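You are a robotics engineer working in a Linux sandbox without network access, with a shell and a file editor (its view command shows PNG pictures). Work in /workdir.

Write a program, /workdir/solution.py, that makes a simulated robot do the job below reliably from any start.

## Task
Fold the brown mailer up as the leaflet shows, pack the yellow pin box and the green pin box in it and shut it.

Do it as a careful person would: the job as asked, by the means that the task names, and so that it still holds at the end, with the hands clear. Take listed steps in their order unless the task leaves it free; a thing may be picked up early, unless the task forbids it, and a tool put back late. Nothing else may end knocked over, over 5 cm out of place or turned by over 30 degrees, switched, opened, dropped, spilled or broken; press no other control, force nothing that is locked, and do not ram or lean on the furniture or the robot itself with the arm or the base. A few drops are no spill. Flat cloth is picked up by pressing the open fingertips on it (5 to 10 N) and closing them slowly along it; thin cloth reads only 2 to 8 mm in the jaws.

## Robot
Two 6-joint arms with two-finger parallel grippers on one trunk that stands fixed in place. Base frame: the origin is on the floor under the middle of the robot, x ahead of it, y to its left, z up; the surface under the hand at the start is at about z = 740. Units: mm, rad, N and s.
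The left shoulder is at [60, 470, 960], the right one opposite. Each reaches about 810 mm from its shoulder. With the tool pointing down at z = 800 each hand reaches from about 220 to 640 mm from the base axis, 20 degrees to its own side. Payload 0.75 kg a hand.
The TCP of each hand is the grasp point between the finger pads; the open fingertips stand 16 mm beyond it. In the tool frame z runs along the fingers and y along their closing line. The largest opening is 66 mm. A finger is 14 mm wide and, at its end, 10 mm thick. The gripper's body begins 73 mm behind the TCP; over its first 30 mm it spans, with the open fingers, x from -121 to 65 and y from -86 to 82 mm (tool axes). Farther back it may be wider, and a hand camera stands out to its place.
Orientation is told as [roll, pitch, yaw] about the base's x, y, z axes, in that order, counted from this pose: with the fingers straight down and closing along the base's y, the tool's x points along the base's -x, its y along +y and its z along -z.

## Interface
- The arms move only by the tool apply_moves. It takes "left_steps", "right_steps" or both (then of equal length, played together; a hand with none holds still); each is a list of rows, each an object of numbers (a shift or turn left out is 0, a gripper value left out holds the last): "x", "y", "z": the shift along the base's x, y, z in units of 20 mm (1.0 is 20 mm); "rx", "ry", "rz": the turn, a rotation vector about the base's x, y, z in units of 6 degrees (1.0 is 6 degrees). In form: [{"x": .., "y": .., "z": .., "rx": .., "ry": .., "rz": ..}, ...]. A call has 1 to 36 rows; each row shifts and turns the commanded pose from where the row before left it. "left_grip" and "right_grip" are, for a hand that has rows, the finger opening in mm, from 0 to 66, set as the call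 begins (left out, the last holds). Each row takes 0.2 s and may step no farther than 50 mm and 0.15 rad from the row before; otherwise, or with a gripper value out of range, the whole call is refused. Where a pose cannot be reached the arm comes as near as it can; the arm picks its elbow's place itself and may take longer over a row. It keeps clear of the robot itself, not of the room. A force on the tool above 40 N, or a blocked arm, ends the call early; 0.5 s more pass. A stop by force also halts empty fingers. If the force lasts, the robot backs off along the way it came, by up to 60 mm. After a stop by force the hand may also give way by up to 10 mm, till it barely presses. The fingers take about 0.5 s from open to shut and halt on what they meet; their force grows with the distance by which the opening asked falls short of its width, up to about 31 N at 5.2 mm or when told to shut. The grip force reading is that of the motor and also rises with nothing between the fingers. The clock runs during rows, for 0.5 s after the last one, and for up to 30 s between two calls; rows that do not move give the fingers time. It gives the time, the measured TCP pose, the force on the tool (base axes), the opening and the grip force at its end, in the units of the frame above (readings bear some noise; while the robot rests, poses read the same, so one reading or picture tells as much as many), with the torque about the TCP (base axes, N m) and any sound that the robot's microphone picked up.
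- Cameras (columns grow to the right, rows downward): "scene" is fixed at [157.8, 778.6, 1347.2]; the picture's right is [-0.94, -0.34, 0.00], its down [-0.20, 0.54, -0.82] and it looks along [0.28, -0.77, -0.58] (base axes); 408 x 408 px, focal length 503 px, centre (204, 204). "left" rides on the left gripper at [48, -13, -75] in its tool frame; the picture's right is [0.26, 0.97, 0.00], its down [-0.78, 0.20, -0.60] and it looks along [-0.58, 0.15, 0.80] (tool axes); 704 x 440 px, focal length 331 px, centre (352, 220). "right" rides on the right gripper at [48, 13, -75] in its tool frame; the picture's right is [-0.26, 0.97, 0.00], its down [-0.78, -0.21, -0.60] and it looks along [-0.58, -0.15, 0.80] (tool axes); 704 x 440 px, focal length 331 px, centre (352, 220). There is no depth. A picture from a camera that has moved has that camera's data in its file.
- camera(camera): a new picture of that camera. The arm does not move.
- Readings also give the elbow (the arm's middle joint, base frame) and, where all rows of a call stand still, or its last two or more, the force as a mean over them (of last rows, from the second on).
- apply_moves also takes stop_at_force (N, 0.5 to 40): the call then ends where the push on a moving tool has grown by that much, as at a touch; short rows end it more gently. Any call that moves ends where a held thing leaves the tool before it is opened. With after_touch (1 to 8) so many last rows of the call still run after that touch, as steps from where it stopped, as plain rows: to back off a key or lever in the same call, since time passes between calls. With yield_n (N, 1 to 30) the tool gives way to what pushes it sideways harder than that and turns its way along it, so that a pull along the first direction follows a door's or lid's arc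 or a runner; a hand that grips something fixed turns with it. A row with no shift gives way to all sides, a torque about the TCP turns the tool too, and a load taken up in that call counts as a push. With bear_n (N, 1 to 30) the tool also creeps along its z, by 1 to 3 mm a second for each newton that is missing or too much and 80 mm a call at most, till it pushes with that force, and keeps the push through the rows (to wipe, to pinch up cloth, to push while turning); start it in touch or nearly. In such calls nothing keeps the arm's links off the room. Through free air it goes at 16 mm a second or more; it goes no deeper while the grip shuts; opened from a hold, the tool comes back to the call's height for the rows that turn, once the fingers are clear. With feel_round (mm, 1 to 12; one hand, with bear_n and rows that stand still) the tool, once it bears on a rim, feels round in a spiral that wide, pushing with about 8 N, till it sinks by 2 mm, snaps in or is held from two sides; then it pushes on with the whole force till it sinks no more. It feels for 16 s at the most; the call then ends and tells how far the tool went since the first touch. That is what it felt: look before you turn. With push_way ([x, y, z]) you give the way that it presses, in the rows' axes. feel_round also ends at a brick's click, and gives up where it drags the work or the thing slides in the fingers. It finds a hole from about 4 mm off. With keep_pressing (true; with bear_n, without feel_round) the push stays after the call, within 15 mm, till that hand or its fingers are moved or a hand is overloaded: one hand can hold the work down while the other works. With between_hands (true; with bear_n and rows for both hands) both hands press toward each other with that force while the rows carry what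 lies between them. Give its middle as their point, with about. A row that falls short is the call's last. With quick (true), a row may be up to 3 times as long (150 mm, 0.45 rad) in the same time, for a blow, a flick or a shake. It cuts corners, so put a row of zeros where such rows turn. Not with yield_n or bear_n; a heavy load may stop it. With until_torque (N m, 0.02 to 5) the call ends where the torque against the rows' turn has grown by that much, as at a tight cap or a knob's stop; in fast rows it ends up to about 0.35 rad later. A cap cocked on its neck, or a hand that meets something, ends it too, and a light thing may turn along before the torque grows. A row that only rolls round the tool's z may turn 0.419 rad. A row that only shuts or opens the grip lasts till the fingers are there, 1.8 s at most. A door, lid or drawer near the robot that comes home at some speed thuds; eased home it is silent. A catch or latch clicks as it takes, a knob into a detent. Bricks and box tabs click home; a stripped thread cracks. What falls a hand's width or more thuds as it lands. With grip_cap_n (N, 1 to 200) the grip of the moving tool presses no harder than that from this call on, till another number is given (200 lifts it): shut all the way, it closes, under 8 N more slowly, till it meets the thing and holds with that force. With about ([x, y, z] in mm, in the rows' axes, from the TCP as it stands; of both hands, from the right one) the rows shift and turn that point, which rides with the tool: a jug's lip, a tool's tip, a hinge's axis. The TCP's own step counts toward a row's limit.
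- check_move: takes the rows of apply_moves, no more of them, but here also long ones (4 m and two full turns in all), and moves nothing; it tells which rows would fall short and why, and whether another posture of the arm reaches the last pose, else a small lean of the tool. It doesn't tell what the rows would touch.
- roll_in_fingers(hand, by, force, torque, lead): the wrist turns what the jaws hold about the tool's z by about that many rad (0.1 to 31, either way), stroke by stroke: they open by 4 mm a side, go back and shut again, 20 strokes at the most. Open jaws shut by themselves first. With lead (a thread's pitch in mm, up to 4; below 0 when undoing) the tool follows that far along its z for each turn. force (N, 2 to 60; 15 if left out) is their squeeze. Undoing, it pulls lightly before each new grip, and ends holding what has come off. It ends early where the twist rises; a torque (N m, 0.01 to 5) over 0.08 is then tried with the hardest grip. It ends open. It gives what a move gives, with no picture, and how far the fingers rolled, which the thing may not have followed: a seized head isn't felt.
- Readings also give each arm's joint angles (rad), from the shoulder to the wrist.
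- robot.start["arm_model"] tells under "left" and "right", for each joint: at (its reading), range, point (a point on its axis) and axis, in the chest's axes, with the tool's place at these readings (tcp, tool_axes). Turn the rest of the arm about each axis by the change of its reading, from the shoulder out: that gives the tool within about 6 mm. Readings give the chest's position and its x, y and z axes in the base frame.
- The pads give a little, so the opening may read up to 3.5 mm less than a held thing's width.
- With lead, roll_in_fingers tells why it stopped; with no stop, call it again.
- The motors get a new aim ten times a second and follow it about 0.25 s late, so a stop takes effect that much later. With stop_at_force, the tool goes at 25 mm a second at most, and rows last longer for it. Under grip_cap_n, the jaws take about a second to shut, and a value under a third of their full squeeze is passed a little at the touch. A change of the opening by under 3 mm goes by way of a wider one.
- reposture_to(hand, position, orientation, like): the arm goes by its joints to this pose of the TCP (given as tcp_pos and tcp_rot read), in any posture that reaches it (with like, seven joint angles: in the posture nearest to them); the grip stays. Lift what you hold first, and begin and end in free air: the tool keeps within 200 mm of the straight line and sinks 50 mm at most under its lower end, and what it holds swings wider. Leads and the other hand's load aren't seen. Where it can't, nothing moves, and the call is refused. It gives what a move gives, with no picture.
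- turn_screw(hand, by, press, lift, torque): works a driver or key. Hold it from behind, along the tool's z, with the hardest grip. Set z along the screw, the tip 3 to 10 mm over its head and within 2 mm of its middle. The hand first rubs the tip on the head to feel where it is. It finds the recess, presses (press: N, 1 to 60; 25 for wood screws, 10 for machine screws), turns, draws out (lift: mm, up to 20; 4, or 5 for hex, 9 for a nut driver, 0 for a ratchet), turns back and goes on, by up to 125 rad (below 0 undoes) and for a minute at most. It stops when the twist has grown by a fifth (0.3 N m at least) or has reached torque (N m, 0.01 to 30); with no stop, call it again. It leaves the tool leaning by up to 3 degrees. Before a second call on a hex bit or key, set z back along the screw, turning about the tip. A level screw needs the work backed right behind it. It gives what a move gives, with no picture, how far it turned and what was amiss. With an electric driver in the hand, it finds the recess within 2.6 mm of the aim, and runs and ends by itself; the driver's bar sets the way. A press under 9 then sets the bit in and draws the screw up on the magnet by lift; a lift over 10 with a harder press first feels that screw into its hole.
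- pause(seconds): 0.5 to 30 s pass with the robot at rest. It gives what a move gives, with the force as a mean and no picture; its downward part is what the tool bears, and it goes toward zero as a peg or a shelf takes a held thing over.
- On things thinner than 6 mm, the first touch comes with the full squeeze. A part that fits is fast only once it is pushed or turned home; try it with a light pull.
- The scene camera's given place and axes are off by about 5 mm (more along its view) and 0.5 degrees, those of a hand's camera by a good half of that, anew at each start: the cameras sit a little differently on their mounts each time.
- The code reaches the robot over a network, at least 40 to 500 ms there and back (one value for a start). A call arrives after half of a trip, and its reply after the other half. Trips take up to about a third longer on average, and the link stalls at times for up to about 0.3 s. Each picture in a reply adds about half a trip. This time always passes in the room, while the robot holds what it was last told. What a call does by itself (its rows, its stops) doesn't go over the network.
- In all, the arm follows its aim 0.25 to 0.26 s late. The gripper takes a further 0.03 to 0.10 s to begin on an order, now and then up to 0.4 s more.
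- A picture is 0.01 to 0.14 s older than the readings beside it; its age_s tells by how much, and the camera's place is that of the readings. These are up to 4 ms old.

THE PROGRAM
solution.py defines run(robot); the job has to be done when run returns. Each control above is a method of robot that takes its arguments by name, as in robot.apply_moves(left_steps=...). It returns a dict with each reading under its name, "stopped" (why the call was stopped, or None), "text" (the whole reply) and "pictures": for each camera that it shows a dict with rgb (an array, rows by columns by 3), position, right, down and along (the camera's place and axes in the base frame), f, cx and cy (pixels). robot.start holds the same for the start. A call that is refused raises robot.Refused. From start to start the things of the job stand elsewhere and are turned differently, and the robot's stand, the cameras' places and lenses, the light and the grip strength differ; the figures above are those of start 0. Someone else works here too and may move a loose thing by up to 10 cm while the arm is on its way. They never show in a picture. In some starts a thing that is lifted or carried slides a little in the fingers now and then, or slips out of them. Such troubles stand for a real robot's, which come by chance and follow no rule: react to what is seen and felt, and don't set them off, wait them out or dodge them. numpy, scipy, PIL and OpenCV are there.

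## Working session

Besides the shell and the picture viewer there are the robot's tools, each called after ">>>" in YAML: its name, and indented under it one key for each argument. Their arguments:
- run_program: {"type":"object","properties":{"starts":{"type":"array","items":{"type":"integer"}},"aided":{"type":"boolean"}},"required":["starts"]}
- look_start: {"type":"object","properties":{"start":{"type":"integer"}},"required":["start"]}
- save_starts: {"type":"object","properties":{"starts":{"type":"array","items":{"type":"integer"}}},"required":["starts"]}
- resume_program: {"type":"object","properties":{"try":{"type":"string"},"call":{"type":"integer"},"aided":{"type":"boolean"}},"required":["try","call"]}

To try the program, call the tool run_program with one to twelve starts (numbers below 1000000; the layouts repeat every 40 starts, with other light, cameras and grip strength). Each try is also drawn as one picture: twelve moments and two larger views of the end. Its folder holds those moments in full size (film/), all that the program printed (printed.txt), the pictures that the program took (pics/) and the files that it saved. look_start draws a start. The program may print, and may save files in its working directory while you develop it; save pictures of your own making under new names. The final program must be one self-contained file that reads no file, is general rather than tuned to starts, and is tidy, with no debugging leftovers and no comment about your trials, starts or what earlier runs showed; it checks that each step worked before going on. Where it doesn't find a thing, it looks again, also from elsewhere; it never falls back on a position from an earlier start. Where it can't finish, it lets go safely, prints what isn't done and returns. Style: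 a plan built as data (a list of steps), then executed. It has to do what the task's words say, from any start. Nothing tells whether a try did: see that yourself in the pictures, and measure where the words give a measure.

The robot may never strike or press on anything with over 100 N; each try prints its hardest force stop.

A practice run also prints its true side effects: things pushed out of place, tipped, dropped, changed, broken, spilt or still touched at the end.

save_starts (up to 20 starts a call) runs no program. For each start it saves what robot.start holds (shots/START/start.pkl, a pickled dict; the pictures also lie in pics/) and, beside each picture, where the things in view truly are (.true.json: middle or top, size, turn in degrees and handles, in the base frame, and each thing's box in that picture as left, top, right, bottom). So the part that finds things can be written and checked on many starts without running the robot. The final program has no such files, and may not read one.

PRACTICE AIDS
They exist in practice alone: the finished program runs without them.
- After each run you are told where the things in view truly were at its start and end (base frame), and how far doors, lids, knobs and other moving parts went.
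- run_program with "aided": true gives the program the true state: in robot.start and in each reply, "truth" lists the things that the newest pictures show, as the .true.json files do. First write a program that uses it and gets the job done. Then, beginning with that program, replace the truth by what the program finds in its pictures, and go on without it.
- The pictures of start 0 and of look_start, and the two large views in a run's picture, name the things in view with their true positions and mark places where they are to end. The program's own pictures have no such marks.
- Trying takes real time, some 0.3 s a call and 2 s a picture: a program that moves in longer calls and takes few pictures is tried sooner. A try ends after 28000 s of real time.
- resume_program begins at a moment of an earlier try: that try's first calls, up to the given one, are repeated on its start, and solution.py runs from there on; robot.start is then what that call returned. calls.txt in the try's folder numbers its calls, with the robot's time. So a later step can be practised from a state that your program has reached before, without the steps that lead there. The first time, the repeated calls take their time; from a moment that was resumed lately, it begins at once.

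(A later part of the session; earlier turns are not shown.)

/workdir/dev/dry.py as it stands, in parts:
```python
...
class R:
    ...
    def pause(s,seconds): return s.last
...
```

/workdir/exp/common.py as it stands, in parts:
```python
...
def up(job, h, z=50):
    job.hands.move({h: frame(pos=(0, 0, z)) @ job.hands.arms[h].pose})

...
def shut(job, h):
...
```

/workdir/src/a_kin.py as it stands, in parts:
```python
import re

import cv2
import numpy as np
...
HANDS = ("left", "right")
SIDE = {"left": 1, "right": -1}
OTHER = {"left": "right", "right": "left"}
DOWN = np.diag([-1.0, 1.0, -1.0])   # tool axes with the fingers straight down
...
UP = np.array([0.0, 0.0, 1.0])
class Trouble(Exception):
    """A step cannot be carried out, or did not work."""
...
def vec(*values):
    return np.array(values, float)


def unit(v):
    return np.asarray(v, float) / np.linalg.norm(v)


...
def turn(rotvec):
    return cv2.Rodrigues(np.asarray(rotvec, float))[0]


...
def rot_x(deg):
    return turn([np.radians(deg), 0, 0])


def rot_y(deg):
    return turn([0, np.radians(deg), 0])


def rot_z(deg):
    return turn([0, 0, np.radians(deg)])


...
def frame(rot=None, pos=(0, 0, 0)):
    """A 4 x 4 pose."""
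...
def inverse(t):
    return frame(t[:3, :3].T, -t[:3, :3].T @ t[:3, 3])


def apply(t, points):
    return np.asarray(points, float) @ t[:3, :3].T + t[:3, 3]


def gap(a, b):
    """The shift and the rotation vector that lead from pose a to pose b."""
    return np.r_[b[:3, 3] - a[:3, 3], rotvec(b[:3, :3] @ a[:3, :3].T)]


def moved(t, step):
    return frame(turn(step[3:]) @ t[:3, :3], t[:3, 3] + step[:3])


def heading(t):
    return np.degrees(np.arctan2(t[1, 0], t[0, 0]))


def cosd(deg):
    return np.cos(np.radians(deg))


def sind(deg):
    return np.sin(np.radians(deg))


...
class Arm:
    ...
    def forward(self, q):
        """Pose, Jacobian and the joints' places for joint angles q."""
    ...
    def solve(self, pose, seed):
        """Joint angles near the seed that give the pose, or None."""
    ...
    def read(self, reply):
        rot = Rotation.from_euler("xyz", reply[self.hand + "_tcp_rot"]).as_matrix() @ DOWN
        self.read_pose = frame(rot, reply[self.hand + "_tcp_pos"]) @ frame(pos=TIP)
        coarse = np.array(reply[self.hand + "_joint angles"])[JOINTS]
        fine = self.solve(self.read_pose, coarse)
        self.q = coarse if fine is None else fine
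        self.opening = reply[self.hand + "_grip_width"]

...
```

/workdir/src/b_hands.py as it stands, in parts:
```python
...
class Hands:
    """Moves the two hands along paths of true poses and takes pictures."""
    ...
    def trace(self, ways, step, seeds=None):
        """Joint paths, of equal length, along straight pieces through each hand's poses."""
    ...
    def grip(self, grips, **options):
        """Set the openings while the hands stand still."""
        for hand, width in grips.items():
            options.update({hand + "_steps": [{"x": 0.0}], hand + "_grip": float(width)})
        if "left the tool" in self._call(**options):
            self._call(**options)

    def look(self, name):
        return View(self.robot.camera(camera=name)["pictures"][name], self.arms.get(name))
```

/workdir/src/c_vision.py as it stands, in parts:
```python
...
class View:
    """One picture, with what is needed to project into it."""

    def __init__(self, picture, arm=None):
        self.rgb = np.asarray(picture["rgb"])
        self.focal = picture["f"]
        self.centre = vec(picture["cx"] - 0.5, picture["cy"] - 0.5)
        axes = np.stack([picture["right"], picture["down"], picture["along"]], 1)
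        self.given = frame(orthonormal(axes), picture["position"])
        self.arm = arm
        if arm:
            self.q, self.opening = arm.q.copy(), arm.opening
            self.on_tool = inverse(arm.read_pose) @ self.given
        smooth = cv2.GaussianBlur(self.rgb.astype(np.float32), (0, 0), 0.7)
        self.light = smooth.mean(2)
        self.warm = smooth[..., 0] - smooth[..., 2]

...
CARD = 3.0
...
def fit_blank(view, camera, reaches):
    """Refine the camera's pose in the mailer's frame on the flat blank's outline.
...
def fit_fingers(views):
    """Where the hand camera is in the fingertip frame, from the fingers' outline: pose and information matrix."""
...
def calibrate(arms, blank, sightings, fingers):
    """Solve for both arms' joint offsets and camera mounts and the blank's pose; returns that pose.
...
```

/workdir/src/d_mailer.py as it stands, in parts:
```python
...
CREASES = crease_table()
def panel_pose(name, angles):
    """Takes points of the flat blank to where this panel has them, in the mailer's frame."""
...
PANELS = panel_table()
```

View /workdir/dev/s.png

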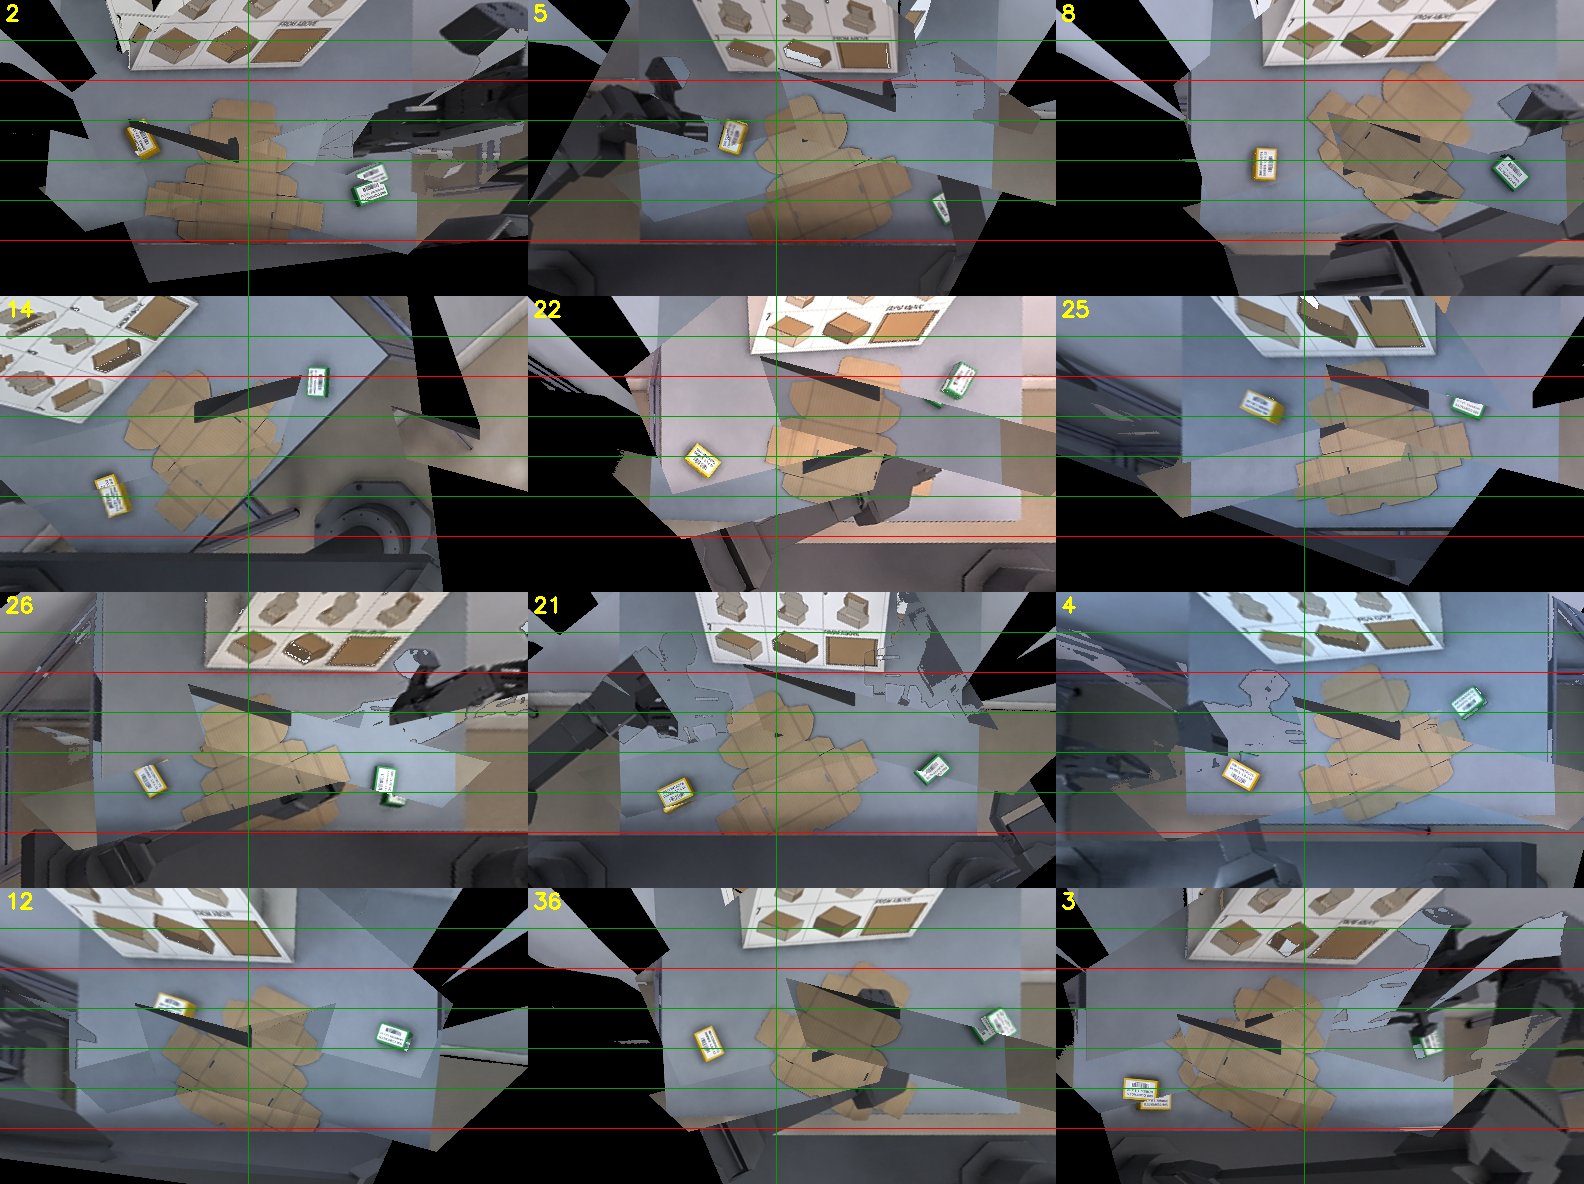

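```bash
cd /workdir && cat > src/g_job.py <<'E'


# ------------------------------------------------------------------ poses of the fingertips

PAD = np.array([[x, y, 0] for x in (-7, 7) for y in (-9.5, 9.5)])      # corners of the shut fingers' end


def tool(pos, lean=0, toward=0, spin=0):
    """Fingers spun about the vertical and then leant over, so that they point down and to the heading toward."""
    return frame(turn(np.radians(lean) * vec(sind(toward), -cosd(toward), 0)) @ rot_z(spin) @ DOWN, pos)


def from_side(hand, x, y, z, lean, spin=-90):
    """A pose that points inward, given for the left hand and mirrored for the right."""
    side = SIDE[hand]
    return tool((x, side * y, z), lean, -90 * side, spin * side)


def against(name, angles, spot, like, off=0):
    """Shut fingers, turned as in the pose like, whose foremost corner touches a spot on a panel's outside."""
    panel = panel_pose(name, angles)
    corners = PAD @ like[:3, :3].T
    return frame(like[:3, :3], apply(panel, (*spot, -off)) - corners[(corners @ panel[:3, 2]).argmax()])


def shifted(pose, x=0, y=0, z=0):
    return frame(pos=(x, y, z)) @ pose


# ------------------------------------------------------------------ the state of the job

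class Job:
    """What is known of the mailer and the pin boxes, and moves given in the mailer's frame."""

    def __init__(self, robot):
        self.hands = Hands(robot)
        self.arms = self.hands.arms
        self.box = None                                 # the mailer's frame
        self.angles = dict.fromkeys(CREASES, 0.0)       # degrees by which each crease is folded
        self.unsure = {}                                # creases to be measured anew, with their possible range
        self.pins = {}                                  # poses of the pin boxes
        self.attempt = 0

    def where(self, hand):
        return inverse(self.box) @ self.arms[hand].pose

    def move(self, ways, push=None, **options):
        ways = {hand: [self.box @ pose for pose in (way if isinstance(way, list) else [way])]
                for hand, way in ways.items()}
        push = {hand: self.box[:3, :3] @ force for hand, force in (push or {}).items()}
        self.hands.move(ways, push=push, **options)

    def pinch(self, hand, least, most, what):
        """Shut the fingers and check by their opening that they hold what they should."""
        self.hands.grip({hand: 0})
        if not least <= self.arms[hand].opening <= most:
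            raise Trouble("the %s hand has missed the %s" % (hand, what))

    def expect(self, name, likely, least, most):
        self.angles[name] = likely
        self.unsure[name] = (least, most)

    def lookout(self, hand):
        x = 70 if self.angles["back wall"] < 30 else -20
        return from_side(hand, x, 215, 140, 38)

    def observe(self, hands=HANDS):
        """Look at the mailer from the side with these hands, and update its pose and its creases."""
        away = [hand for hand in hands if self.arms[hand].opening < 60
                or np.linalg.norm(gap(self.where(hand), self.lookout(hand))[:3]) > 15]
        if away:
            self.move({hand: self.lookout(hand) for hand in away}, step=45, grips=dict.fromkeys(away, 66))
        self.measure([self.hands.look(hand) for hand in hands])

    def measure(self, views):
        self.box, self.angles = fit_mailer(views, self.box, self.angles, self.unsure)
        self.unsure = {}

    def check_hold(self, holder):
        """Measure the mailer with the free hand, and make sure that the holder has it where it should."""
        before = self.box
        self.observe([OTHER[holder]])
        if np.linalg.norm(gap(before, self.box)[:2]) > 12:
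            raise Trouble("the mailer has moved")


# ------------------------------------------------------------------ moving and holding the mailer

WORK_LINE = -20
NEAR, FAR, MIDDLE = 320, 408, 357      # how far ahead the mailer lies for the back wall, the other walls, the lid


def work_spot(job, x):
    return frame(pos=(x, WORK_LINE, job.box[2, 3]))


def slide_pose(job, hand, point, above=0):
    """Shut fingers pressing on a point of the base frame, leaning away from their shoulder."""
    away = (point - job.arms[hand].points[0]) * vec(1, 1, 0)
    lean, toward = np.interp(np.linalg.norm(away), (560, 680), (30, 48)), np.degrees(np.arctan2(away[1], away[0]))
    return tool(point + 7 * cosd(lean) * unit(away) + (7 * sind(lean) + above) * UP, lean, toward, toward)


def slide_contact(job, hand):
    """Where this hand presses to slide the mailer, in the mailer's frame."""
    side = SIDE[hand]
    if job.angles[hand + " outer wall"] > 70:
        return vec(-15, side * 89.7, 57)
    if job.angles[hand + " outer wall"] > 10:
        return vec(0, side * 40, CARD)
    spots = [vec(-15, side * 140, CARD), vec(-15, side * 185, CARD)]
    if job.angles["front wall"] < 5:
        spots.append(vec(-78, side * 112, CARD))
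    reach = [np.linalg.norm((apply(job.box, spot) - job.arms[hand].points[0])[:2]) for spot in spots]
    return spots[0 if reach[0] < 600 else int(np.argmin(reach))]


def slide(job, target):
    """Press on both sides of the mailer and slide it over the table."""
    contacts = {hand: slide_contact(job, hand) for hand in HANDS}
    start, way = job.box, gap(job.box, target)

    def pose(hand, share, above=0):
        return slide_pose(job, hand, apply(moved(start, way * share), contacts[hand]), above)

    job.hands.move({hand: [pose(hand, 0, 70), pose(hand, 0, 8)] for hand in HANDS}, step=35,
                   grips=dict.fromkeys(HANDS, 0))
    job.hands.move({hand: pose(hand, 0) for hand in HANDS}, step=3, push=dict.fromkeys(HANDS, -12 * UP))
    shares = np.linspace(0, 1, int(abs(way[5]) / 0.15) + 2)[1:]
    job.hands.move({hand: [pose(hand, share) for share in shares] for hand in HANDS}, step=12,
                   push={hand: 6 * unit((pose(hand, 1) - pose(hand, 0))[:3, 3] + 1e-3) - 12 * UP for hand in HANDS})
    job.box = target
    job.hands.move({hand: [pose(hand, 1, 15), pose(hand, 1, 50)] for hand in HANDS}, step=20)


def bring(job, x):
    """See to it that the mailer lies squarely at this work spot."""
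    for _ in range(5):
        target = work_spot(job, x)
        off = gap(job.box, target)
        if abs(off[0]) < 13 and abs(off[1]) < 16 and abs(off[5]) < np.radians(5):
            return
        slide(job, target)
        job.observe()
    raise Trouble("the mailer does not slide into place")


def press_down(job, hand, x, y, opening, lean, force):
    """Hold the flat card down with the fingertips."""
    def pose(out, above):
        return from_side(hand, x, y + out, CARD + 7 * sind(lean) + above, lean)

    job.move({hand: [pose(70, 40), pose(4, 7)]}, step=35, grips={hand: opening})
    job.move({hand: pose(0, 0)}, step=3, push={hand: -force * UP})
    job.check_hold(hand)


def lift_off(job, hand):
    """Take a hand that presses on the card up and away to its side."""
    now = job.where(hand)
    job.move({hand: [shifted(now, z=8), shifted(now, y=SIDE[hand] * 175 - now[1, 3], z=55)]}, step=20)


def wall_offset(angle, height):
    """How far a wall that is folded by this angle stands outside its crease at a height."""
    return height * cosd(angle) / sind(angle)


def hold_front(job, hand, force):
    """Pinch the front wall from above, set it upright and press the mailer on the table with it."""
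    def pose(x, z):
        return from_side(hand, x, 48 + 0.4 * (z - 38), z, 35)

    x = -51.5 - wall_offset(job.angles["front wall"], 50)
    job.move({hand: [from_side(hand, x, 130, 115, 35), pose(x, 85), pose(x, 62)]}, step=30, grips={hand: 34})
    job.move({hand: pose(-51.5, 38)}, step=8, settle=1.5)
    job.pinch(hand, 1, 6, "front wall")
    if force:
        job.move({hand: pose(-51.5, 38)}, push={hand: -force * UP}, touching=[hand])
    job.angles["front wall"] = 90
    job.check_hold(hand)


def let_front_go(job, hand):
    job.hands.grip({hand: 24})
    job.move({hand: [from_side(hand, -51.5, 70, 90, 35), from_side(hand, -45, 140, 120, 35)]})


def hold_back(job, hand):
    """Pinch the foot of the lid from the side, and with it set the back wall upright."""
    def pose(x, y):
        return from_side(hand, 52 + x, y, 70 + 0.3 * (y - 72), 64)

    x = wall_offset(job.angles["back wall"], 95)
    job.move({hand: [pose(x - 30, 190), pose(x, 165)]}, step=35, grips={hand: 48})
    job.move({hand: [pose(x, 125), pose(0.8 * x, 95), pose(0, 72)]}, step=12, settle=1.5)
    job.pinch(hand, 1, 6, "lid")
    job.move({hand: pose(0, 72)}, push={hand: -4 * UP}, touching=[hand])
    job.angles["back wall"] = 90
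    job.check_hold(hand)


def let_back_go(job, hand):
    job.hands.grip({hand: 40})
    job.move({hand: from_side(hand, 52, 175, 105, 64)}, step=20)


# ------------------------------------------------------------------ the front and the back wall

def pry(job, hand, edge, inward, length, spin, force, top):
    """Lift the edge of a flat panel by pushing against it with the side of the shut fingers while they rise."""
    edge, inward = vec(*edge, 0), vec(*inward, 0)
    toward = np.degrees(np.arctan2(-inward[1], -inward[0]))

    def pose(depth, z):
        return tool(edge + inward * (depth - 9.5) + z * UP, 2, toward, spin)

    def reached():
        point = job.where(hand)[:3, 3]
        return (point - edge) @ inward + 9.5, point[2]

    job.move({hand: pose(-9, 40)}, step=35, grips={hand: 0})
    job.move({hand: pose(-7, 4)}, step=12)
    job.move({hand: pose(-6, -1.5)}, step=2, push={hand: -3 * UP})
    job.move({hand: pose(1, reached()[1] - 0.5)}, step=2, push={hand: 0.8 * force * inward - 4 * UP})
    depth, floor = reached()
    arc = [pose(depth + length * (1 - cosd(a)) + min(a, 6) / 6, floor + length * sind(a))
           for a in (2, 4, 7, 11, 16, *np.linspace(22, top, 5))]
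    job.move({hand: arc[:5]}, step=6, push={hand: force * inward})
    job.move({hand: arc[5:]}, step=6, push={hand: force * inward}, touching=[hand])
    depth, z = reached()
    job.move({hand: [pose(depth - 14, z), pose(depth - 16, z + 25)]}, step=10)


def insist(job, hand, pose, push, most, rounds):
    """Push harder toward a pose until the hand gets there or the force is used up. Returns that force."""
    arm = job.arms[hand]
    for _ in range(rounds):
        error = (job.box @ pose - arm.pose)[:3, 3]
        if np.linalg.norm(error) < 2.5:
            break
        jac = arm.forward(arm.q)[1][:3]
        push = push + 0.8 * np.linalg.solve(jac @ (jac / arm.STIFFNESS).T, error) @ job.box[:3, :3]
        push *= min(1, most / np.linalg.norm(push))
        job.move({hand: pose}, step=3, push={hand: push})
    return push


def crease_force(angle, inward):
    """The force that a wall's crease takes at this angle; inward is the way that the wall folds along x."""
    return 0.058 * angle * vec(inward * sind(angle), 0, cosd(angle))


def lift_wing(job):
    """Bend the lid's right wing up, to have something to take the lid by."""
    press_down(job, "left", 160, 50, 40, 40, 18)
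    for k in range(4):
        job.expect("right lid wing", 22, -2, 50)
        pry(job, "right", (166, -128), (0, 1), 46, 0, 11 + k, 48)
        job.observe(["right"])
        if job.angles["right lid wing"] > 14:
            break
    lift_off(job, "left")
    job.observe()
    if job.angles["right lid wing"] < 12:
        raise Trouble("the lid's wing does not come up")


def raise_lid(job):
    """Take the lid by its wing and swing it up about the back wall's crease."""
    def low(y, z, lean=40):
        return tool((168, y, z), lean, 90) @ frame(pos=(0, 22, 0))

    def wing(wall, bend, out=30):
        panel = panel_pose("right lid wing", {"back wall": wall, "right lid wing": bend})
        return panel @ tool((168, -82 - out, 1.5), 90, 90)

    job.move({"right": [low(-165, 70), low(-150, 35), low(-140, 10)]}, step=30, grips={"right": 44})
    job.move({"right": low(-138, 5)}, step=3, push={"right": -2 * UP})
    job.expect("right lid wing", 0, -30, 50)
    job.move({"right": [low(-124, 5.5), low(-118, 15, 44), low(-104, 20, 46)]}, step=4, touching=HANDS)
    job.move({"right": wing(0, 44, 28)}, step=8, grips={"right": 0}, touching=HANDS)
    job.pinch("right", 1, 6, "lid's wing")
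    job.expect("back wall", 52, 0, 80)
    swing = [wing(*at) for at in ((10, 40), (25, 32), (45, 20), (70, 0), (90, -15), (110, -25), (90, -15), (64, -5))]
    job.move({"right": swing}, step=10, touching=HANDS)
    job.hands.grip({"right": 30})
    job.move({"right": wing(64, -5, 85)})


def crease_back(job):
    """Push the back wall over as far as it goes, so that it springs back no farther than upright."""
    def behind(angle, off=0, y=-76):
        lean, toward = np.interp(angle, (64, 110, 155), (61, 58, 50)), np.interp(angle, (110, 155), (121, 112))
        spot = (51.5 + np.interp(angle, (50, 120), (50, 45)), y)
        return against("back wall", {"back wall": angle}, spot, tool((0, 0, 0), lean, toward, toward), off)

    start = job.angles["back wall"]
    job.move({"right": [shifted(behind(start, 14, -185), z=25), behind(start, 14, -160)]}, step=35,
             grips={"right": 0})
    job.move({"right": behind(start, 8)}, step=12)
    job.expect("back wall", 88, 40, 110)
    for ear in ("left back ear", "right back ear"):
        job.expect(ear, -12, -45, 5)
    job.move({"right": [behind(a) for a in np.linspace(start, 135, 6)]}, step=6, push={"right": crease_force(135, -1)})
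    push = insist(job, "right", behind(135), crease_force(135, -1), 20, 1)
    lift_off(job, "left")
    job.move({"right": [behind(150), behind(162)]}, step=4, push={"right": push})
    insist(job, "right", behind(162), push, 25, 4)
    job.hands.wait(15)
    job.move({"right": [behind(130), behind(110), behind(92), behind(82, 8), behind(82, 20, -165)]}, step=10,
             touching=HANDS)


def fold_back_wall(job):
    if job.angles["back wall"] < 35 and job.angles["right lid wing"] < 14:
        lift_wing(job)
    press_down(job, "left", -40, 84, 50, 52, 22)
    if job.angles["back wall"] < 35:
        raise_lid(job)
        job.observe(["right"])
        if job.angles["back wall"] < 35:
            raise Trouble("the lid has slipped away")
    crease_back(job)


def crease_front(job):
    """Push the lifted front wall over as far as it goes, with the side of the shut fingers."""
    def before(angle, off=0):
        lean = np.interp(angle, (25, 70, 145), (4, 14, 26))
        along, normal = vec(-cosd(angle), 0, sind(angle)), vec(sind(angle), 0, cosd(angle))
        edge = vec(-51.5, 24, 1.5) + 54.8 * along - 1.5 * normal
        corner = edge + 11 * (vec(sind(lean), 0, -cosd(lean)) if angle + lean < 90 else -along)
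        return tool(corner - (9.5 + off) * vec(cosd(lean), 0, sind(lean)), lean, 0,
                    np.interp(angle, (60, 130), (-88, -66)))

    def force(angle):
        return crease_force(angle, 1) + 3.5 * vec(cosd(angle), 0, -sind(angle))

    start = job.angles["front wall"]
    job.move({"right": [FRONT_WAY, shifted(before(start, 10), z=35)]}, step=35, grips={"right": 0})
    job.move({"right": before(start, 7)}, step=10)
    job.expect("front wall", 90, 0, 110)
    for ear in ("left front ear", "right front ear"):
        job.expect(ear, -22, -50, 5)
    job.move({"right": before(start)}, step=6, push={"right": force(start)})
    for part in ((30, 50, 65), (80, 95), (110, 124), (135, 148)):
        angles = [a for a in part if a > start + 5]
        if angles:
            job.move({"right": [before(a) for a in angles]}, step=6, push={"right": force(part[-1])})
    insist(job, "right", before(152), force(148), 24, 3)
    job.hands.wait(25)
    job.move({"right": [before(130), before(110), before(90), before(80, 6), shifted(before(80, 6), z=35)]}, step=10,
             touching=HANDS)
    job.move({"right": FRONT_WAY}, step=35)


FRONT_WAY = tool((-105, -150, 100), 0, 0, -10)      # the right hand passes here on its way round the front wall


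def fold_front_wall(job):
    press_down(job, "left", 17, 86, 4, 52, 24)
    for k in range(5):
        if job.angles["front wall"] > 9:
            break
        job.expect("front wall", 15, -2, 40)
        job.move({"right": FRONT_WAY}, step=45, grips={"right": 0})
        pry(job, "right", (-106.3, 52), (1, 0), 54.8, -90, 9 + k, 46)
        job.move({"right": FRONT_WAY}, step=45)
        job.observe(["right"])
    if job.angles["front wall"] <= 9:
        raise Trouble("the front wall does not come up")
    crease_front(job)
    lift_off(job, "left")


# ------------------------------------------------------------------ the ears and the side walls

def fold_ear(job, hand, end):
    """Sweep an ear inward with one finger and pinch it flat on its wall, from where it springs back square."""
    name, holder, out = "%s %s ear" % (hand, end), OTHER[hand], 1 if end == "back" else -1
    lean, height = (64, 30) if end == "back" else (30, 28)

    def pose(x, y, above=0):
        """The inner finger's face is at x outside the wall."""
        return from_side(hand, out * (52.5 + x + 22), y, height + above, lean)

    if end == "back":
        hold_back(job, holder)
    else:
        hold_front(job, holder, 8)
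    job.move({hand: [pose(0, 200, 60), pose(38, 175, 25)]}, step=35, grips={hand: 44})
    job.move({hand: pose(38, 118)}, step=15)
    job.expect(name, 30, -45, 75)
    job.move({hand: [pose(0, 116), pose(-18, 108), pose(-25, 92), pose(-22, 73)]}, step=8)
    job.pinch(hand, 3.3, 9, name)
    job.hands.grip({hand: 44})
    job.move({hand: [pose(-22, 100, 5), pose(-22, 175, 40)]}, step=18)
    job.expect(name, 89, 88, 90)
    (let_back_go if end == "back" else let_front_go)(job, holder)


def nudge_back_wall(job, hand):
    """Push the lid a little forward, so that the back wall stands upright."""
    def pose(x, y):
        return from_side(hand, x, y, 113, 55)

    job.move({hand: [pose(40, 190), pose(105, 160), pose(100, 108)]}, step=35, grips={hand: 0})
    job.move({hand: [pose(70, 108), pose(50, 106)]}, step=10)
    job.move({hand: [pose(62, 108), pose(75, 112)]}, step=4)
    job.move({hand: [pose(78, 165), pose(20, 195)]}, step=35)
    job.angles["back wall"] = 88


def fold_side_wall(job, hand):
    """Scoop a side flap up, roll it over the ears, squeeze it and press it down until its tab clicks home."""
    holder, side = OTHER[hand], SIDE[hand]
    creases = [hand + " " + part for part in ("outer wall", "wall top", "inner wall")]

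    def pose(y, z, lean, spin=-180):
        return from_side(hand, -22, y, z, lean, spin)

    hold_front(job, holder, 0)
    if job.angles["back wall"] < 87:
        nudge_back_wall(job, hand)
    held = inverse(job.box) @ job.arms[holder].goal_pose
    tilted = frame(pos=(0, -side * 93, 0)) @ frame(rot_x(side * 7)) @ frame(pos=(0, side * 93, 2)) @ held
    job.move({hand: pose(240, 50, 48, -90)}, step=35, grips={hand: 0})
    for crease in creases:
        job.expect(crease, 45, 0, 105)
    job.move({holder: tilted, hand: pose(230, 11, 48, -90)}, step=8)
    job.move({hand: [pose(200, 12, 48, -90), pose(198, 26, 48, -90), pose(183, 46, 45, -90)]}, step=8)
    job.move({holder: held}, step=4)
    job.move({hand: [pose(155, 70, 25, -125), pose(122, 85, 12, -170)]}, step=10)
    job.move({hand: [pose(122, 85, 12), pose(100, 78, 12)]}, step=8, grips={hand: 56})
    job.move({hand: [pose(91, 58, 12), pose(88, 42, 5)]}, step=6)
    job.move({hand: [pose(83, 28, 0), pose(82, 14, -6)]}, step=5, grips={hand: 36})
    clicks = job.hands.clicks
    job.move({hand: pose(88, 16, -3)}, grips={hand: 0}, touching=[hand])
    job.pinch(hand, 5, 16, "side wall")
    job.move({hand: pose(89.7, 16, 0)}, step=3, touching=[hand])
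    job.hands.grip({hand: 0}, grip_cap_n=5)
    height = job.where(hand)[2, 3]
    for k in range(6):
        if job.hands.clicks == clicks:
            job.move({hand: pose(89.7, height - 1.5 * k, 0)}, step=1, push={hand: -(8 + 2 * k) * UP})
    job.hands.grip({hand: 26}, grip_cap_n=200)
    job.move({hand: [pose(88, 72, 0), pose(150, 110, 15, -140)]}, step=20)
    if job.hands.clicks > clicks:
        for crease, angle in zip(creases, (90, 80, 99)):
            job.expect(crease, angle, angle - 1, angle + 1)
    let_front_go(job, holder)


# ------------------------------------------------------------------ the lid

def bend_tuck(job):
    """Take the tuck flap from the side and roll it well forward."""
    def pose(angle, y=52, out=28):
        bent = panel_pose("tuck flap", {"back wall": job.angles["back wall"], "tuck flap": angle})
        upright = panel_pose("tuck flap", {"back wall": 90})
        return bent @ inverse(upright) @ from_side("right", 51.5, y, 156.1 + out, 86, 90)

    hold_front(job, "left", 13)
    start = job.angles["tuck flap"]
    way = [from_side("right", 10, 210, 170, 40, 0), pose(start, 150)]
    job.move({"right": way}, step=35, grips={"right": 40})
    job.move({"right": pose(start)}, step=15, settle=1.5)
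    job.pinch("right", 1, 6, "tuck flap")
    job.expect("tuck flap", 60, 0, 90)
    roll = [pose(a) for a in (*np.linspace(start, 122, 7)[1:], 105, 85, 65)]
    job.move({"right": roll}, step=10, touching=HANDS)
    job.hands.grip({"right": 30})
    job.move({"right": [pose(65, 150), *way[:1]]}, step=25)
    let_front_go(job, "left")


def bend_wing(job, hand):
    """Sweep a wing inward with one finger and pinch it on the lid."""
    name = hand + " lid wing"

    def pose(x, y, above=0):
        """The inner finger's face is at x behind the lid."""
        return from_side(hand, 53 + x + 22, y, 96 + above, 55)

    hold_front(job, OTHER[hand], 13)
    job.move({hand: [pose(-22, 180, 40), pose(25, 160, 15)]}, step=35, grips={hand: 44})
    job.move({hand: pose(25, 110)}, step=15)
    job.expect(name, 30, -30, 80)
    job.move({hand: [pose(-3, 108), pose(-20, 100), pose(-27, 85, 6), pose(-22, 62, 12)]}, step=8)
    job.pinch(hand, 3.3, 9, name)
    job.hands.wait(3)
    job.hands.grip({hand: 44})
    job.move({hand: [pose(-22, 95, 25), pose(-22, 175, 50)]}, step=18)
    job.expect(name, 102, 100, 104)
    let_front_go(job, OTHER[hand])


def shut_lid(job):
    """Draw the lid down by its tuck flap, guide the flap in behind the front wall and press the lid home."""
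    def on_tuck(lid, tuck, off=0):
        like = tool((0, 0, 0), np.interp(lid + tuck, (70, 185), (3, 17)), 0, 90)
        return against("tuck flap", {"back wall": 90, "lid": lid, "tuck flap": tuck}, (235, 7), like, off)

    def backstop(off, y=15):
        return against("back wall", {"back wall": 90}, (95.5, y), tool((0, 0, 0), 60, -108, -108), off)

    def on_lid(lid, off=0):
        return against("lid", {"back wall": 88, "lid": lid}, (188, 0), tool((0, 0, 0), 0, 0, 90), off)

    def follow_backstop():
        job.box = job.box @ frame(pos=((job.where("left") - backstop(0))[0, 3], 0, 0))

    lid, tuck = job.angles["lid"], job.angles["tuck flap"]
    job.move({"right": [tool((-20, -150, 200), 15, 45, 90), on_tuck(lid, tuck - 2, 18)]}, step=35, grips={"right": 0})
    job.expect("lid", 90, -10, 95)
    job.expect("tuck flap", 89, 30, 110)
    job.move({"right": [on_tuck(np.interp(s, (0, 1), (lid, 38)), np.interp(s, (0, 1), (tuck, 80)))
                        for s in (0, 0.33, 0.67, 1)]}, step=8)
    job.move({"left": [shifted(backstop(20, 170), z=30), backstop(12)]}, step=30, grips={"left": 0})
    job.move({"left": backstop(-3)}, step=3)
    follow_backstop()
    for lid, tuck in ((42, 100), (45, 120), (45, 120), (52, 120), (60, 120), (69, 114)):
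        push = vec(-cosd(lid + tuck), 0, -sind(lid + tuck)) * (tuck - 55) / 14
        job.move({"right": on_tuck(lid, tuck), "left": backstop(0)}, step=4,
                 push={"right": push, "left": vec(-push[0], 0, 0)})
        follow_backstop()
    job.move({"right": [on_tuck(69, 110, 15), shifted(on_tuck(69, 110, 15), z=50)],
              "left": [backstop(6), backstop(25, 170)]}, step=12)
    job.move({"right": on_lid(66, 15)})
    job.move({"right": [on_lid(68), on_lid(80)]}, step=5)
    job.move({"right": on_lid(92)}, step=4, push={"right": -5 * UP})
    job.move({"right": on_lid(90, 50)}, step=15)
E
cat > src/h_pins.py <<'E'


# ------------------------------------------------------------------ the pin boxes

def work_area(job):
    """Corners of the convex patches of table over which the blank slides or the hands come low."""
    way = gap(job.box, work_spot(job, NEAR))
    places = [moved(job.box, way * share) for share in np.linspace(0, 1, 12)]
    places += [work_spot(job, x) for x in np.linspace(NEAR, FAR + 15, 6)]
    patches = [apply(place, np.c_[corners, np.zeros(len(corners))])[:, :2]
               for place in places for corners in PANELS.values()]
    for side in SIDE.values():
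        patches += [np.array([(x, WORK_LINE + side * y) for x, y in ((x0, 0), (x1, 0), (x1, reach), (x0, reach))])
                    for x0, x1, reach in LOW_HANDS]
    return patches


LOW_HANDS = ((375, 410, 345), (410, 540, 280))      # from x, to x, how far to each side of the work line


def clearance(patches, pin):
    """How far a pin box with this pose keeps from the patches."""
    rim = apply(pin, [(x, y, 0) for x in np.linspace(-37.5, 37.5, 5) for y in (-24, 0, 24)])[:, :2]
    return min(-cv2.pointPolygonTest(patch.astype(np.float32), tuple(map(float, point)), True)
               for patch in patches for point in rim)


def grasp(pin, spin, lean, roll, above):
    """Fingers across a pin box, turned to the heading spin and leaning along it."""
    return frame(rot_z(spin) @ rot_x(roll), pin[:3, 3] + above * UP) @ tool((0, 0, 0), lean, 180)


def choose_grasp(job, hand, pin, leans):
    """The spin, lean and roll with which this hand reaches the pin box, or None."""
    side = SIDE[hand]
    spin = -side * ((-side * heading(pin) - 10) % 180 + 10)
    for lean, roll in leans:
        for turned in (spin, spin + 180 * side if abs(spin) > 100 else spin - 180 * side):
            if job.hands.reaches(hand, approach(job, hand, pin, turned, lean, roll)
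                                 + [grasp(pin, turned, lean, roll, 5)]):
                return turned, lean, roll
    return None


def approach(job, hand, pin, spin, lean, roll):
    """The way from where the hand is to above a pin box, with its turn taken in two halves."""
    over = grasp(pin, spin, lean, roll, 75)
    now = job.arms[hand].pose
    middle = (now[:3, 3] + over[:3, 3]) / 2 * vec(1, 1, 0) + max(now[2, 3], over[2, 3] + 50) * UP
    return [tool(middle, 0, 0, (spin + heading(now @ frame(DOWN))) / 2), over]


def pick(job, name, hand, leans):
    """Take a pin box up. Returns how it is held."""
    for _ in range(4):
        pin = job.pins[name]
        held = choose_grasp(job, hand, pin, leans)
        if held is None:
            raise Trouble("the %s pin box is out of reach" % name)
        job.hands.move({hand: approach(job, hand, pin, *held)}, step=40, grips={hand: 66})
        see_pin(job, name, hand)
        off = gap(pin, job.pins[name])
        if np.linalg.norm(off[:2]) < 30 and abs(off[5]) < 0.3:
            break
    pin, held = job.pins[name], (held[0] + np.degrees(off[5]), *held[1:])
    job.hands.move({hand: grasp(pin, *held, 26)}, step=15, settle=1.5)
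    job.hands.move({hand: grasp(pin, *held, 5)}, step=8)
    job.pinch(hand, 43, 50, name + " pin box")
    return held


def carry(job, name, hand, way, **options):
    job.hands.move({hand: way}, **options)
    if job.arms[hand].opening < 40:
        raise Trouble("the %s pin box has slipped out" % name)


PACKING = [(16, 0)]
ANY_LEAN = [(16, 0), (0, 0), (-16, 0), (30, 0), (-30, 0)] + [(lean, roll) for lean in (0, 25, -25) for roll in (12, -12)]


def hand_for(job, name):
    return "left" if job.pins[name][1, 3] > WORK_LINE else "right"


def out_of_the_way(job, name):
    pin = job.pins[name]
    return clearance(work_area(job), pin) > 10 and choose_grasp(job, hand_for(job, name), pin, PACKING) is not None


def park(job, name):
    """Set a pin box down beside the work area, where it is easy to take up again."""
    hand = hand_for(job, name)
    side = SIDE[hand]
    taken = work_area(job) + [apply(pin, PIN_CORNERS[:4])[:, :2] for other, pin in job.pins.items() if other != name]
    spots = [frame(pos=(315, WORK_LINE + side * y, job.box[2, 3])) for y in range(260, 520, 10)]
    spot = next((spot for spot in spots if clearance(taken, spot) > 20), spots[-1])
    spin, lean, roll = pick(job, name, hand, ANY_LEAN)
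    pin, square = job.pins[name], 180 * round(spin / 180)
    carry(job, name, hand, [grasp(pin, spin, lean, roll, 28), grasp(spot, square, lean, roll, 28)], step=20)
    carry(job, name, hand, grasp(spot, square, lean, roll, 6), step=6)
    job.hands.grip({hand: 66})
    job.pins[name] = spot
    job.hands.move({hand: grasp(spot, square, lean, roll, 75)}, step=25)
    see_pin(job, name, hand)
    job.hands.move({hand: tool(spot[:3, 3] + 150 * UP, 0, 0, (square - 90 * side) / 2)}, step=40)


def is_packed(job, name):
    x, y, _ = (inverse(job.box) @ job.pins[name])[:3, 3]
    return abs(x) < 35 and abs(y) < 70


def pack(job, name):
    """Lay a pin box in its half of the mailer."""
    hand = hand_for(job, name)
    side = SIDE[hand]
    spin, lean, roll = pick(job, name, hand, PACKING)
    pin, final = job.pins[name], heading(job.box) - 180 * side

    def pose(x, y, z, turned=final):
        return grasp(job.box @ frame(pos=(x, side * y, 0)), turned, lean, roll, z)

    carry(job, name, hand, [grasp(pin, spin, lean, roll, 30), pose(-25, 230, 30, (spin + final) / 2),
                            pose(-25, 160, 30)], step=25)
    carry(job, name, hand, [pose(-20, 150, 78), pose(-8, 32, 78)], step=25)
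    carry(job, name, hand, pose(4, 32, 28), step=12, settle=1.5)
    job.hands.move({hand: pose(4, 32, 8.5)}, step=5)
    job.hands.grip({hand: 56})
    job.pins[name] = frame(rot_z(final), pose(4, 32, CARD)[:3, 3])
    job.hands.move({hand: pose(-6, 32, 88)}, step=15)
    see_pin(job, name, hand)
    job.move({hand: from_side(hand, -30, 150, 130, 15, -135)}, step=35)


def see_pin(job, name, hand):
    job.pins[name] = fit_pin([job.hands.look(hand)], name, job.pins[name])
E
cat > src/i_plan.py <<'E'


# ------------------------------------------------------------------ finding things, and getting clear

SURVEY = (((60, 60), 150, 0, 10, 0), ((40, 60), 130, -60, 0, -25), ((60, 40), 140, -85, 15, -5),
          ((30, 60), 110, -25, -15, -10))     # spot aimed at, height, and the tool's yaw, pitch and roll


def survey_pose(job, hand, spot, height, yaw, pitch, roll):
    side = SIDE[hand]
    rot = rot_x(roll * side) @ rot_z(yaw * side) @ rot_y(pitch) @ DOWN
    ray = rot @ vec(-0.3, 0, 0.95)
    pos = apply(job.box, (spot[0], side * spot[1], 0)) + ray * height / ray[2]
    pos[0] = np.clip(pos[0], 290, 430)
    pos[1] = side * max(side * pos[1], side * job.box[1, 3] + 175, 40)
    return frame(rot, pos)


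def survey(job):
    """Look at the flat blank from several sides, and from that measure the arms' errors and the blank's pose."""
    views = []
    for stop in SURVEY:
        job.hands.move({hand: survey_pose(job, hand, *stop) for hand in HANDS}, step=45,
                       grips=dict.fromkeys(HANDS, 66))
        views += [job.hands.look(hand) for hand in HANDS]
    sightings = []
    for view in views:
        camera, info, agreeing, seen = fit_blank(view, inverse(job.box) @ view.pose, (40, 30, 20, 12, 8, 5, 4, 4))
        if agreeing > max(60, 0.6 * seen):
            sightings.append((view, camera, info))
    fingers = {hand: [view for view in views if view.arm.hand == hand] for hand in HANDS}
    job.box = calibrate(job.arms, job.box, sightings, {hand: (own[0], *fit_fingers(own)) for hand, own in fingers.items()})
    return views


def find_things(job):
    job.box = find_blank(job)
    views = survey(job)
    for name in PIN_COLOURS:
        job.pins[name] = find_pin(job, views, name)


def lay_blank_straight(job):
    bring(job, NEAR)
    survey(job)


def get_clear(job):
    """Let go, and take both hands back along their fingers and out to their sides."""
    job.hands.grip({hand: min(66, arm.opening + 24) for hand, arm in job.arms.items()}, grip_cap_n=200)
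    for hand in HANDS:
        now = job.where(hand)
        if now[2, 3] > 110 and SIDE[hand] * now[1, 3] > 170:
            continue
        back = now @ frame(pos=(0, 0, -55))
        aside = shifted(back, y=SIDE[hand] * max(0, 190 - SIDE[hand] * back[1, 3]), z=max(0, 120 - back[2, 3]))
        for pose in (back, aside):
            try:
                job.move({hand: pose}, step=15)
            except Trouble:
                continue


# ------------------------------------------------------------------ the plan

Step = namedtuple("Step", "title spot action arguments done")


def folded(name, least):
    return lambda job, *_: job.angles[name] >= least


def side_locked(job, hand):
    return job.angles[hand + " outer wall"] > 80 and job.angles[hand + " inner wall"] > 80


PLAN = [
    Step("find the mailer and the pin boxes", None, find_things, (), None),
    *[Step("move the %s pin box aside" % name, None, park, (name,), out_of_the_way) for name in PIN_COLOURS],
    Step("lay the blank straight", None, lay_blank_straight, (), None),
    Step("fold the back wall up", NEAR, fold_back_wall, (), folded("back wall", 76)),
    Step("fold the front wall up", FAR, fold_front_wall, (), folded("front wall", 76)),
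    *[Step("fold the %s %s ear in" % (hand, end), FAR, fold_ear, (hand, end), folded("%s %s ear" % (hand, end), 80))
      for end in ("back", "front") for hand in HANDS],
    *[Step("roll the %s side wall in" % hand, FAR, fold_side_wall, (hand,), side_locked) for hand in HANDS[::-1]],
    *[Step("pack the %s pin box" % name, MIDDLE, pack, (name,), is_packed) for name in PIN_COLOURS],
    Step("bend the tuck flap", MIDDLE, bend_tuck, (), folded("tuck flap", 48)),
    *[Step("bend the %s wing" % hand, MIDDLE, bend_wing, (hand,), folded(hand + " lid wing", 87)) for hand in HANDS],
    Step("shut the lid", MIDDLE, shut_lid, (), folded("lid", 85)),
]
ATTEMPTS = 3


def carry_out(job, step):
    """Work at a step until it is seen to be done."""
    reason = "it does not hold"
    for job.attempt in range(ATTEMPTS):
        if step.done and step.done(job, *step.arguments):
            return
        try:
            if step.spot:
                bring(job, step.spot)
            step.action(job, *step.arguments)
            if step.spot:
                job.observe()
            if not step.done:
                return
        except Trouble as trouble:
            reason = str(trouble)
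            get_clear(job)
            if step.spot:
                job.observe()
    if not (step.done and step.done(job, *step.arguments)):
        raise Trouble(reason)


def run(robot):
    job = Job(robot)
    for k, step in enumerate(PLAN):
        try:
            carry_out(job, step)
        except (Trouble, robot.Refused) as trouble:
            print("Stopped: %s. Not done: %s." % (trouble, "; ".join(rest.title for rest in PLAN[k:])))
            return
    print("The mailer is folded, packed and shut.")
E
cat > src/e_sight.py <<'E'


PIN_COLOURS = {"yellow": 0, "green": 1}
PIN_CORNERS = np.array([(x, y, z) for z in (0, 16) for x, y in ((-37.5, -24), (37.5, -24), (37.5, 24), (-37.5, 24))])
E
python - <<'E'
import re
p='/workdir/src/a_kin.py';s=open(p).read()
s=s.replace("import re\n","import re\nfrom collections import namedtuple\n");open(p,'w').write(s)
p='/workdir/src/b_hands.py';s=open(p).read()
s=s.replace('''    def look(self, name):
        return View(self.robot.camera(camera=name)["pictures"][name], self.arms.get(name))''','''    def reaches(self, hand, way):
        try:
            self.trace({hand: way}, 40)
        except Trouble:
            return False
        return True

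    def wait(self, seconds):
        self.robot.pause(seconds=seconds)

    def look(self, name):
        return View(self.robot.camera(camera=name)["pictures"][name], self.arms, name)''')
open(p,'w').write(s)
p='/workdir/src/c_vision.py';s=open(p).read()
s=s.replace("def __init__(self, picture, arm=None):","def __init__(self, picture, arms, name):")
s=s.replace('''        self.arm = arm
        if arm:
''','''        self.arm = arm = arms.get(name)
        self.grippers = [(other, other.q.copy(), other.opening) for other in arms.values()]
        if arm:
''')
open(p,'w').write(s)
E
```

```text
(no output)
```

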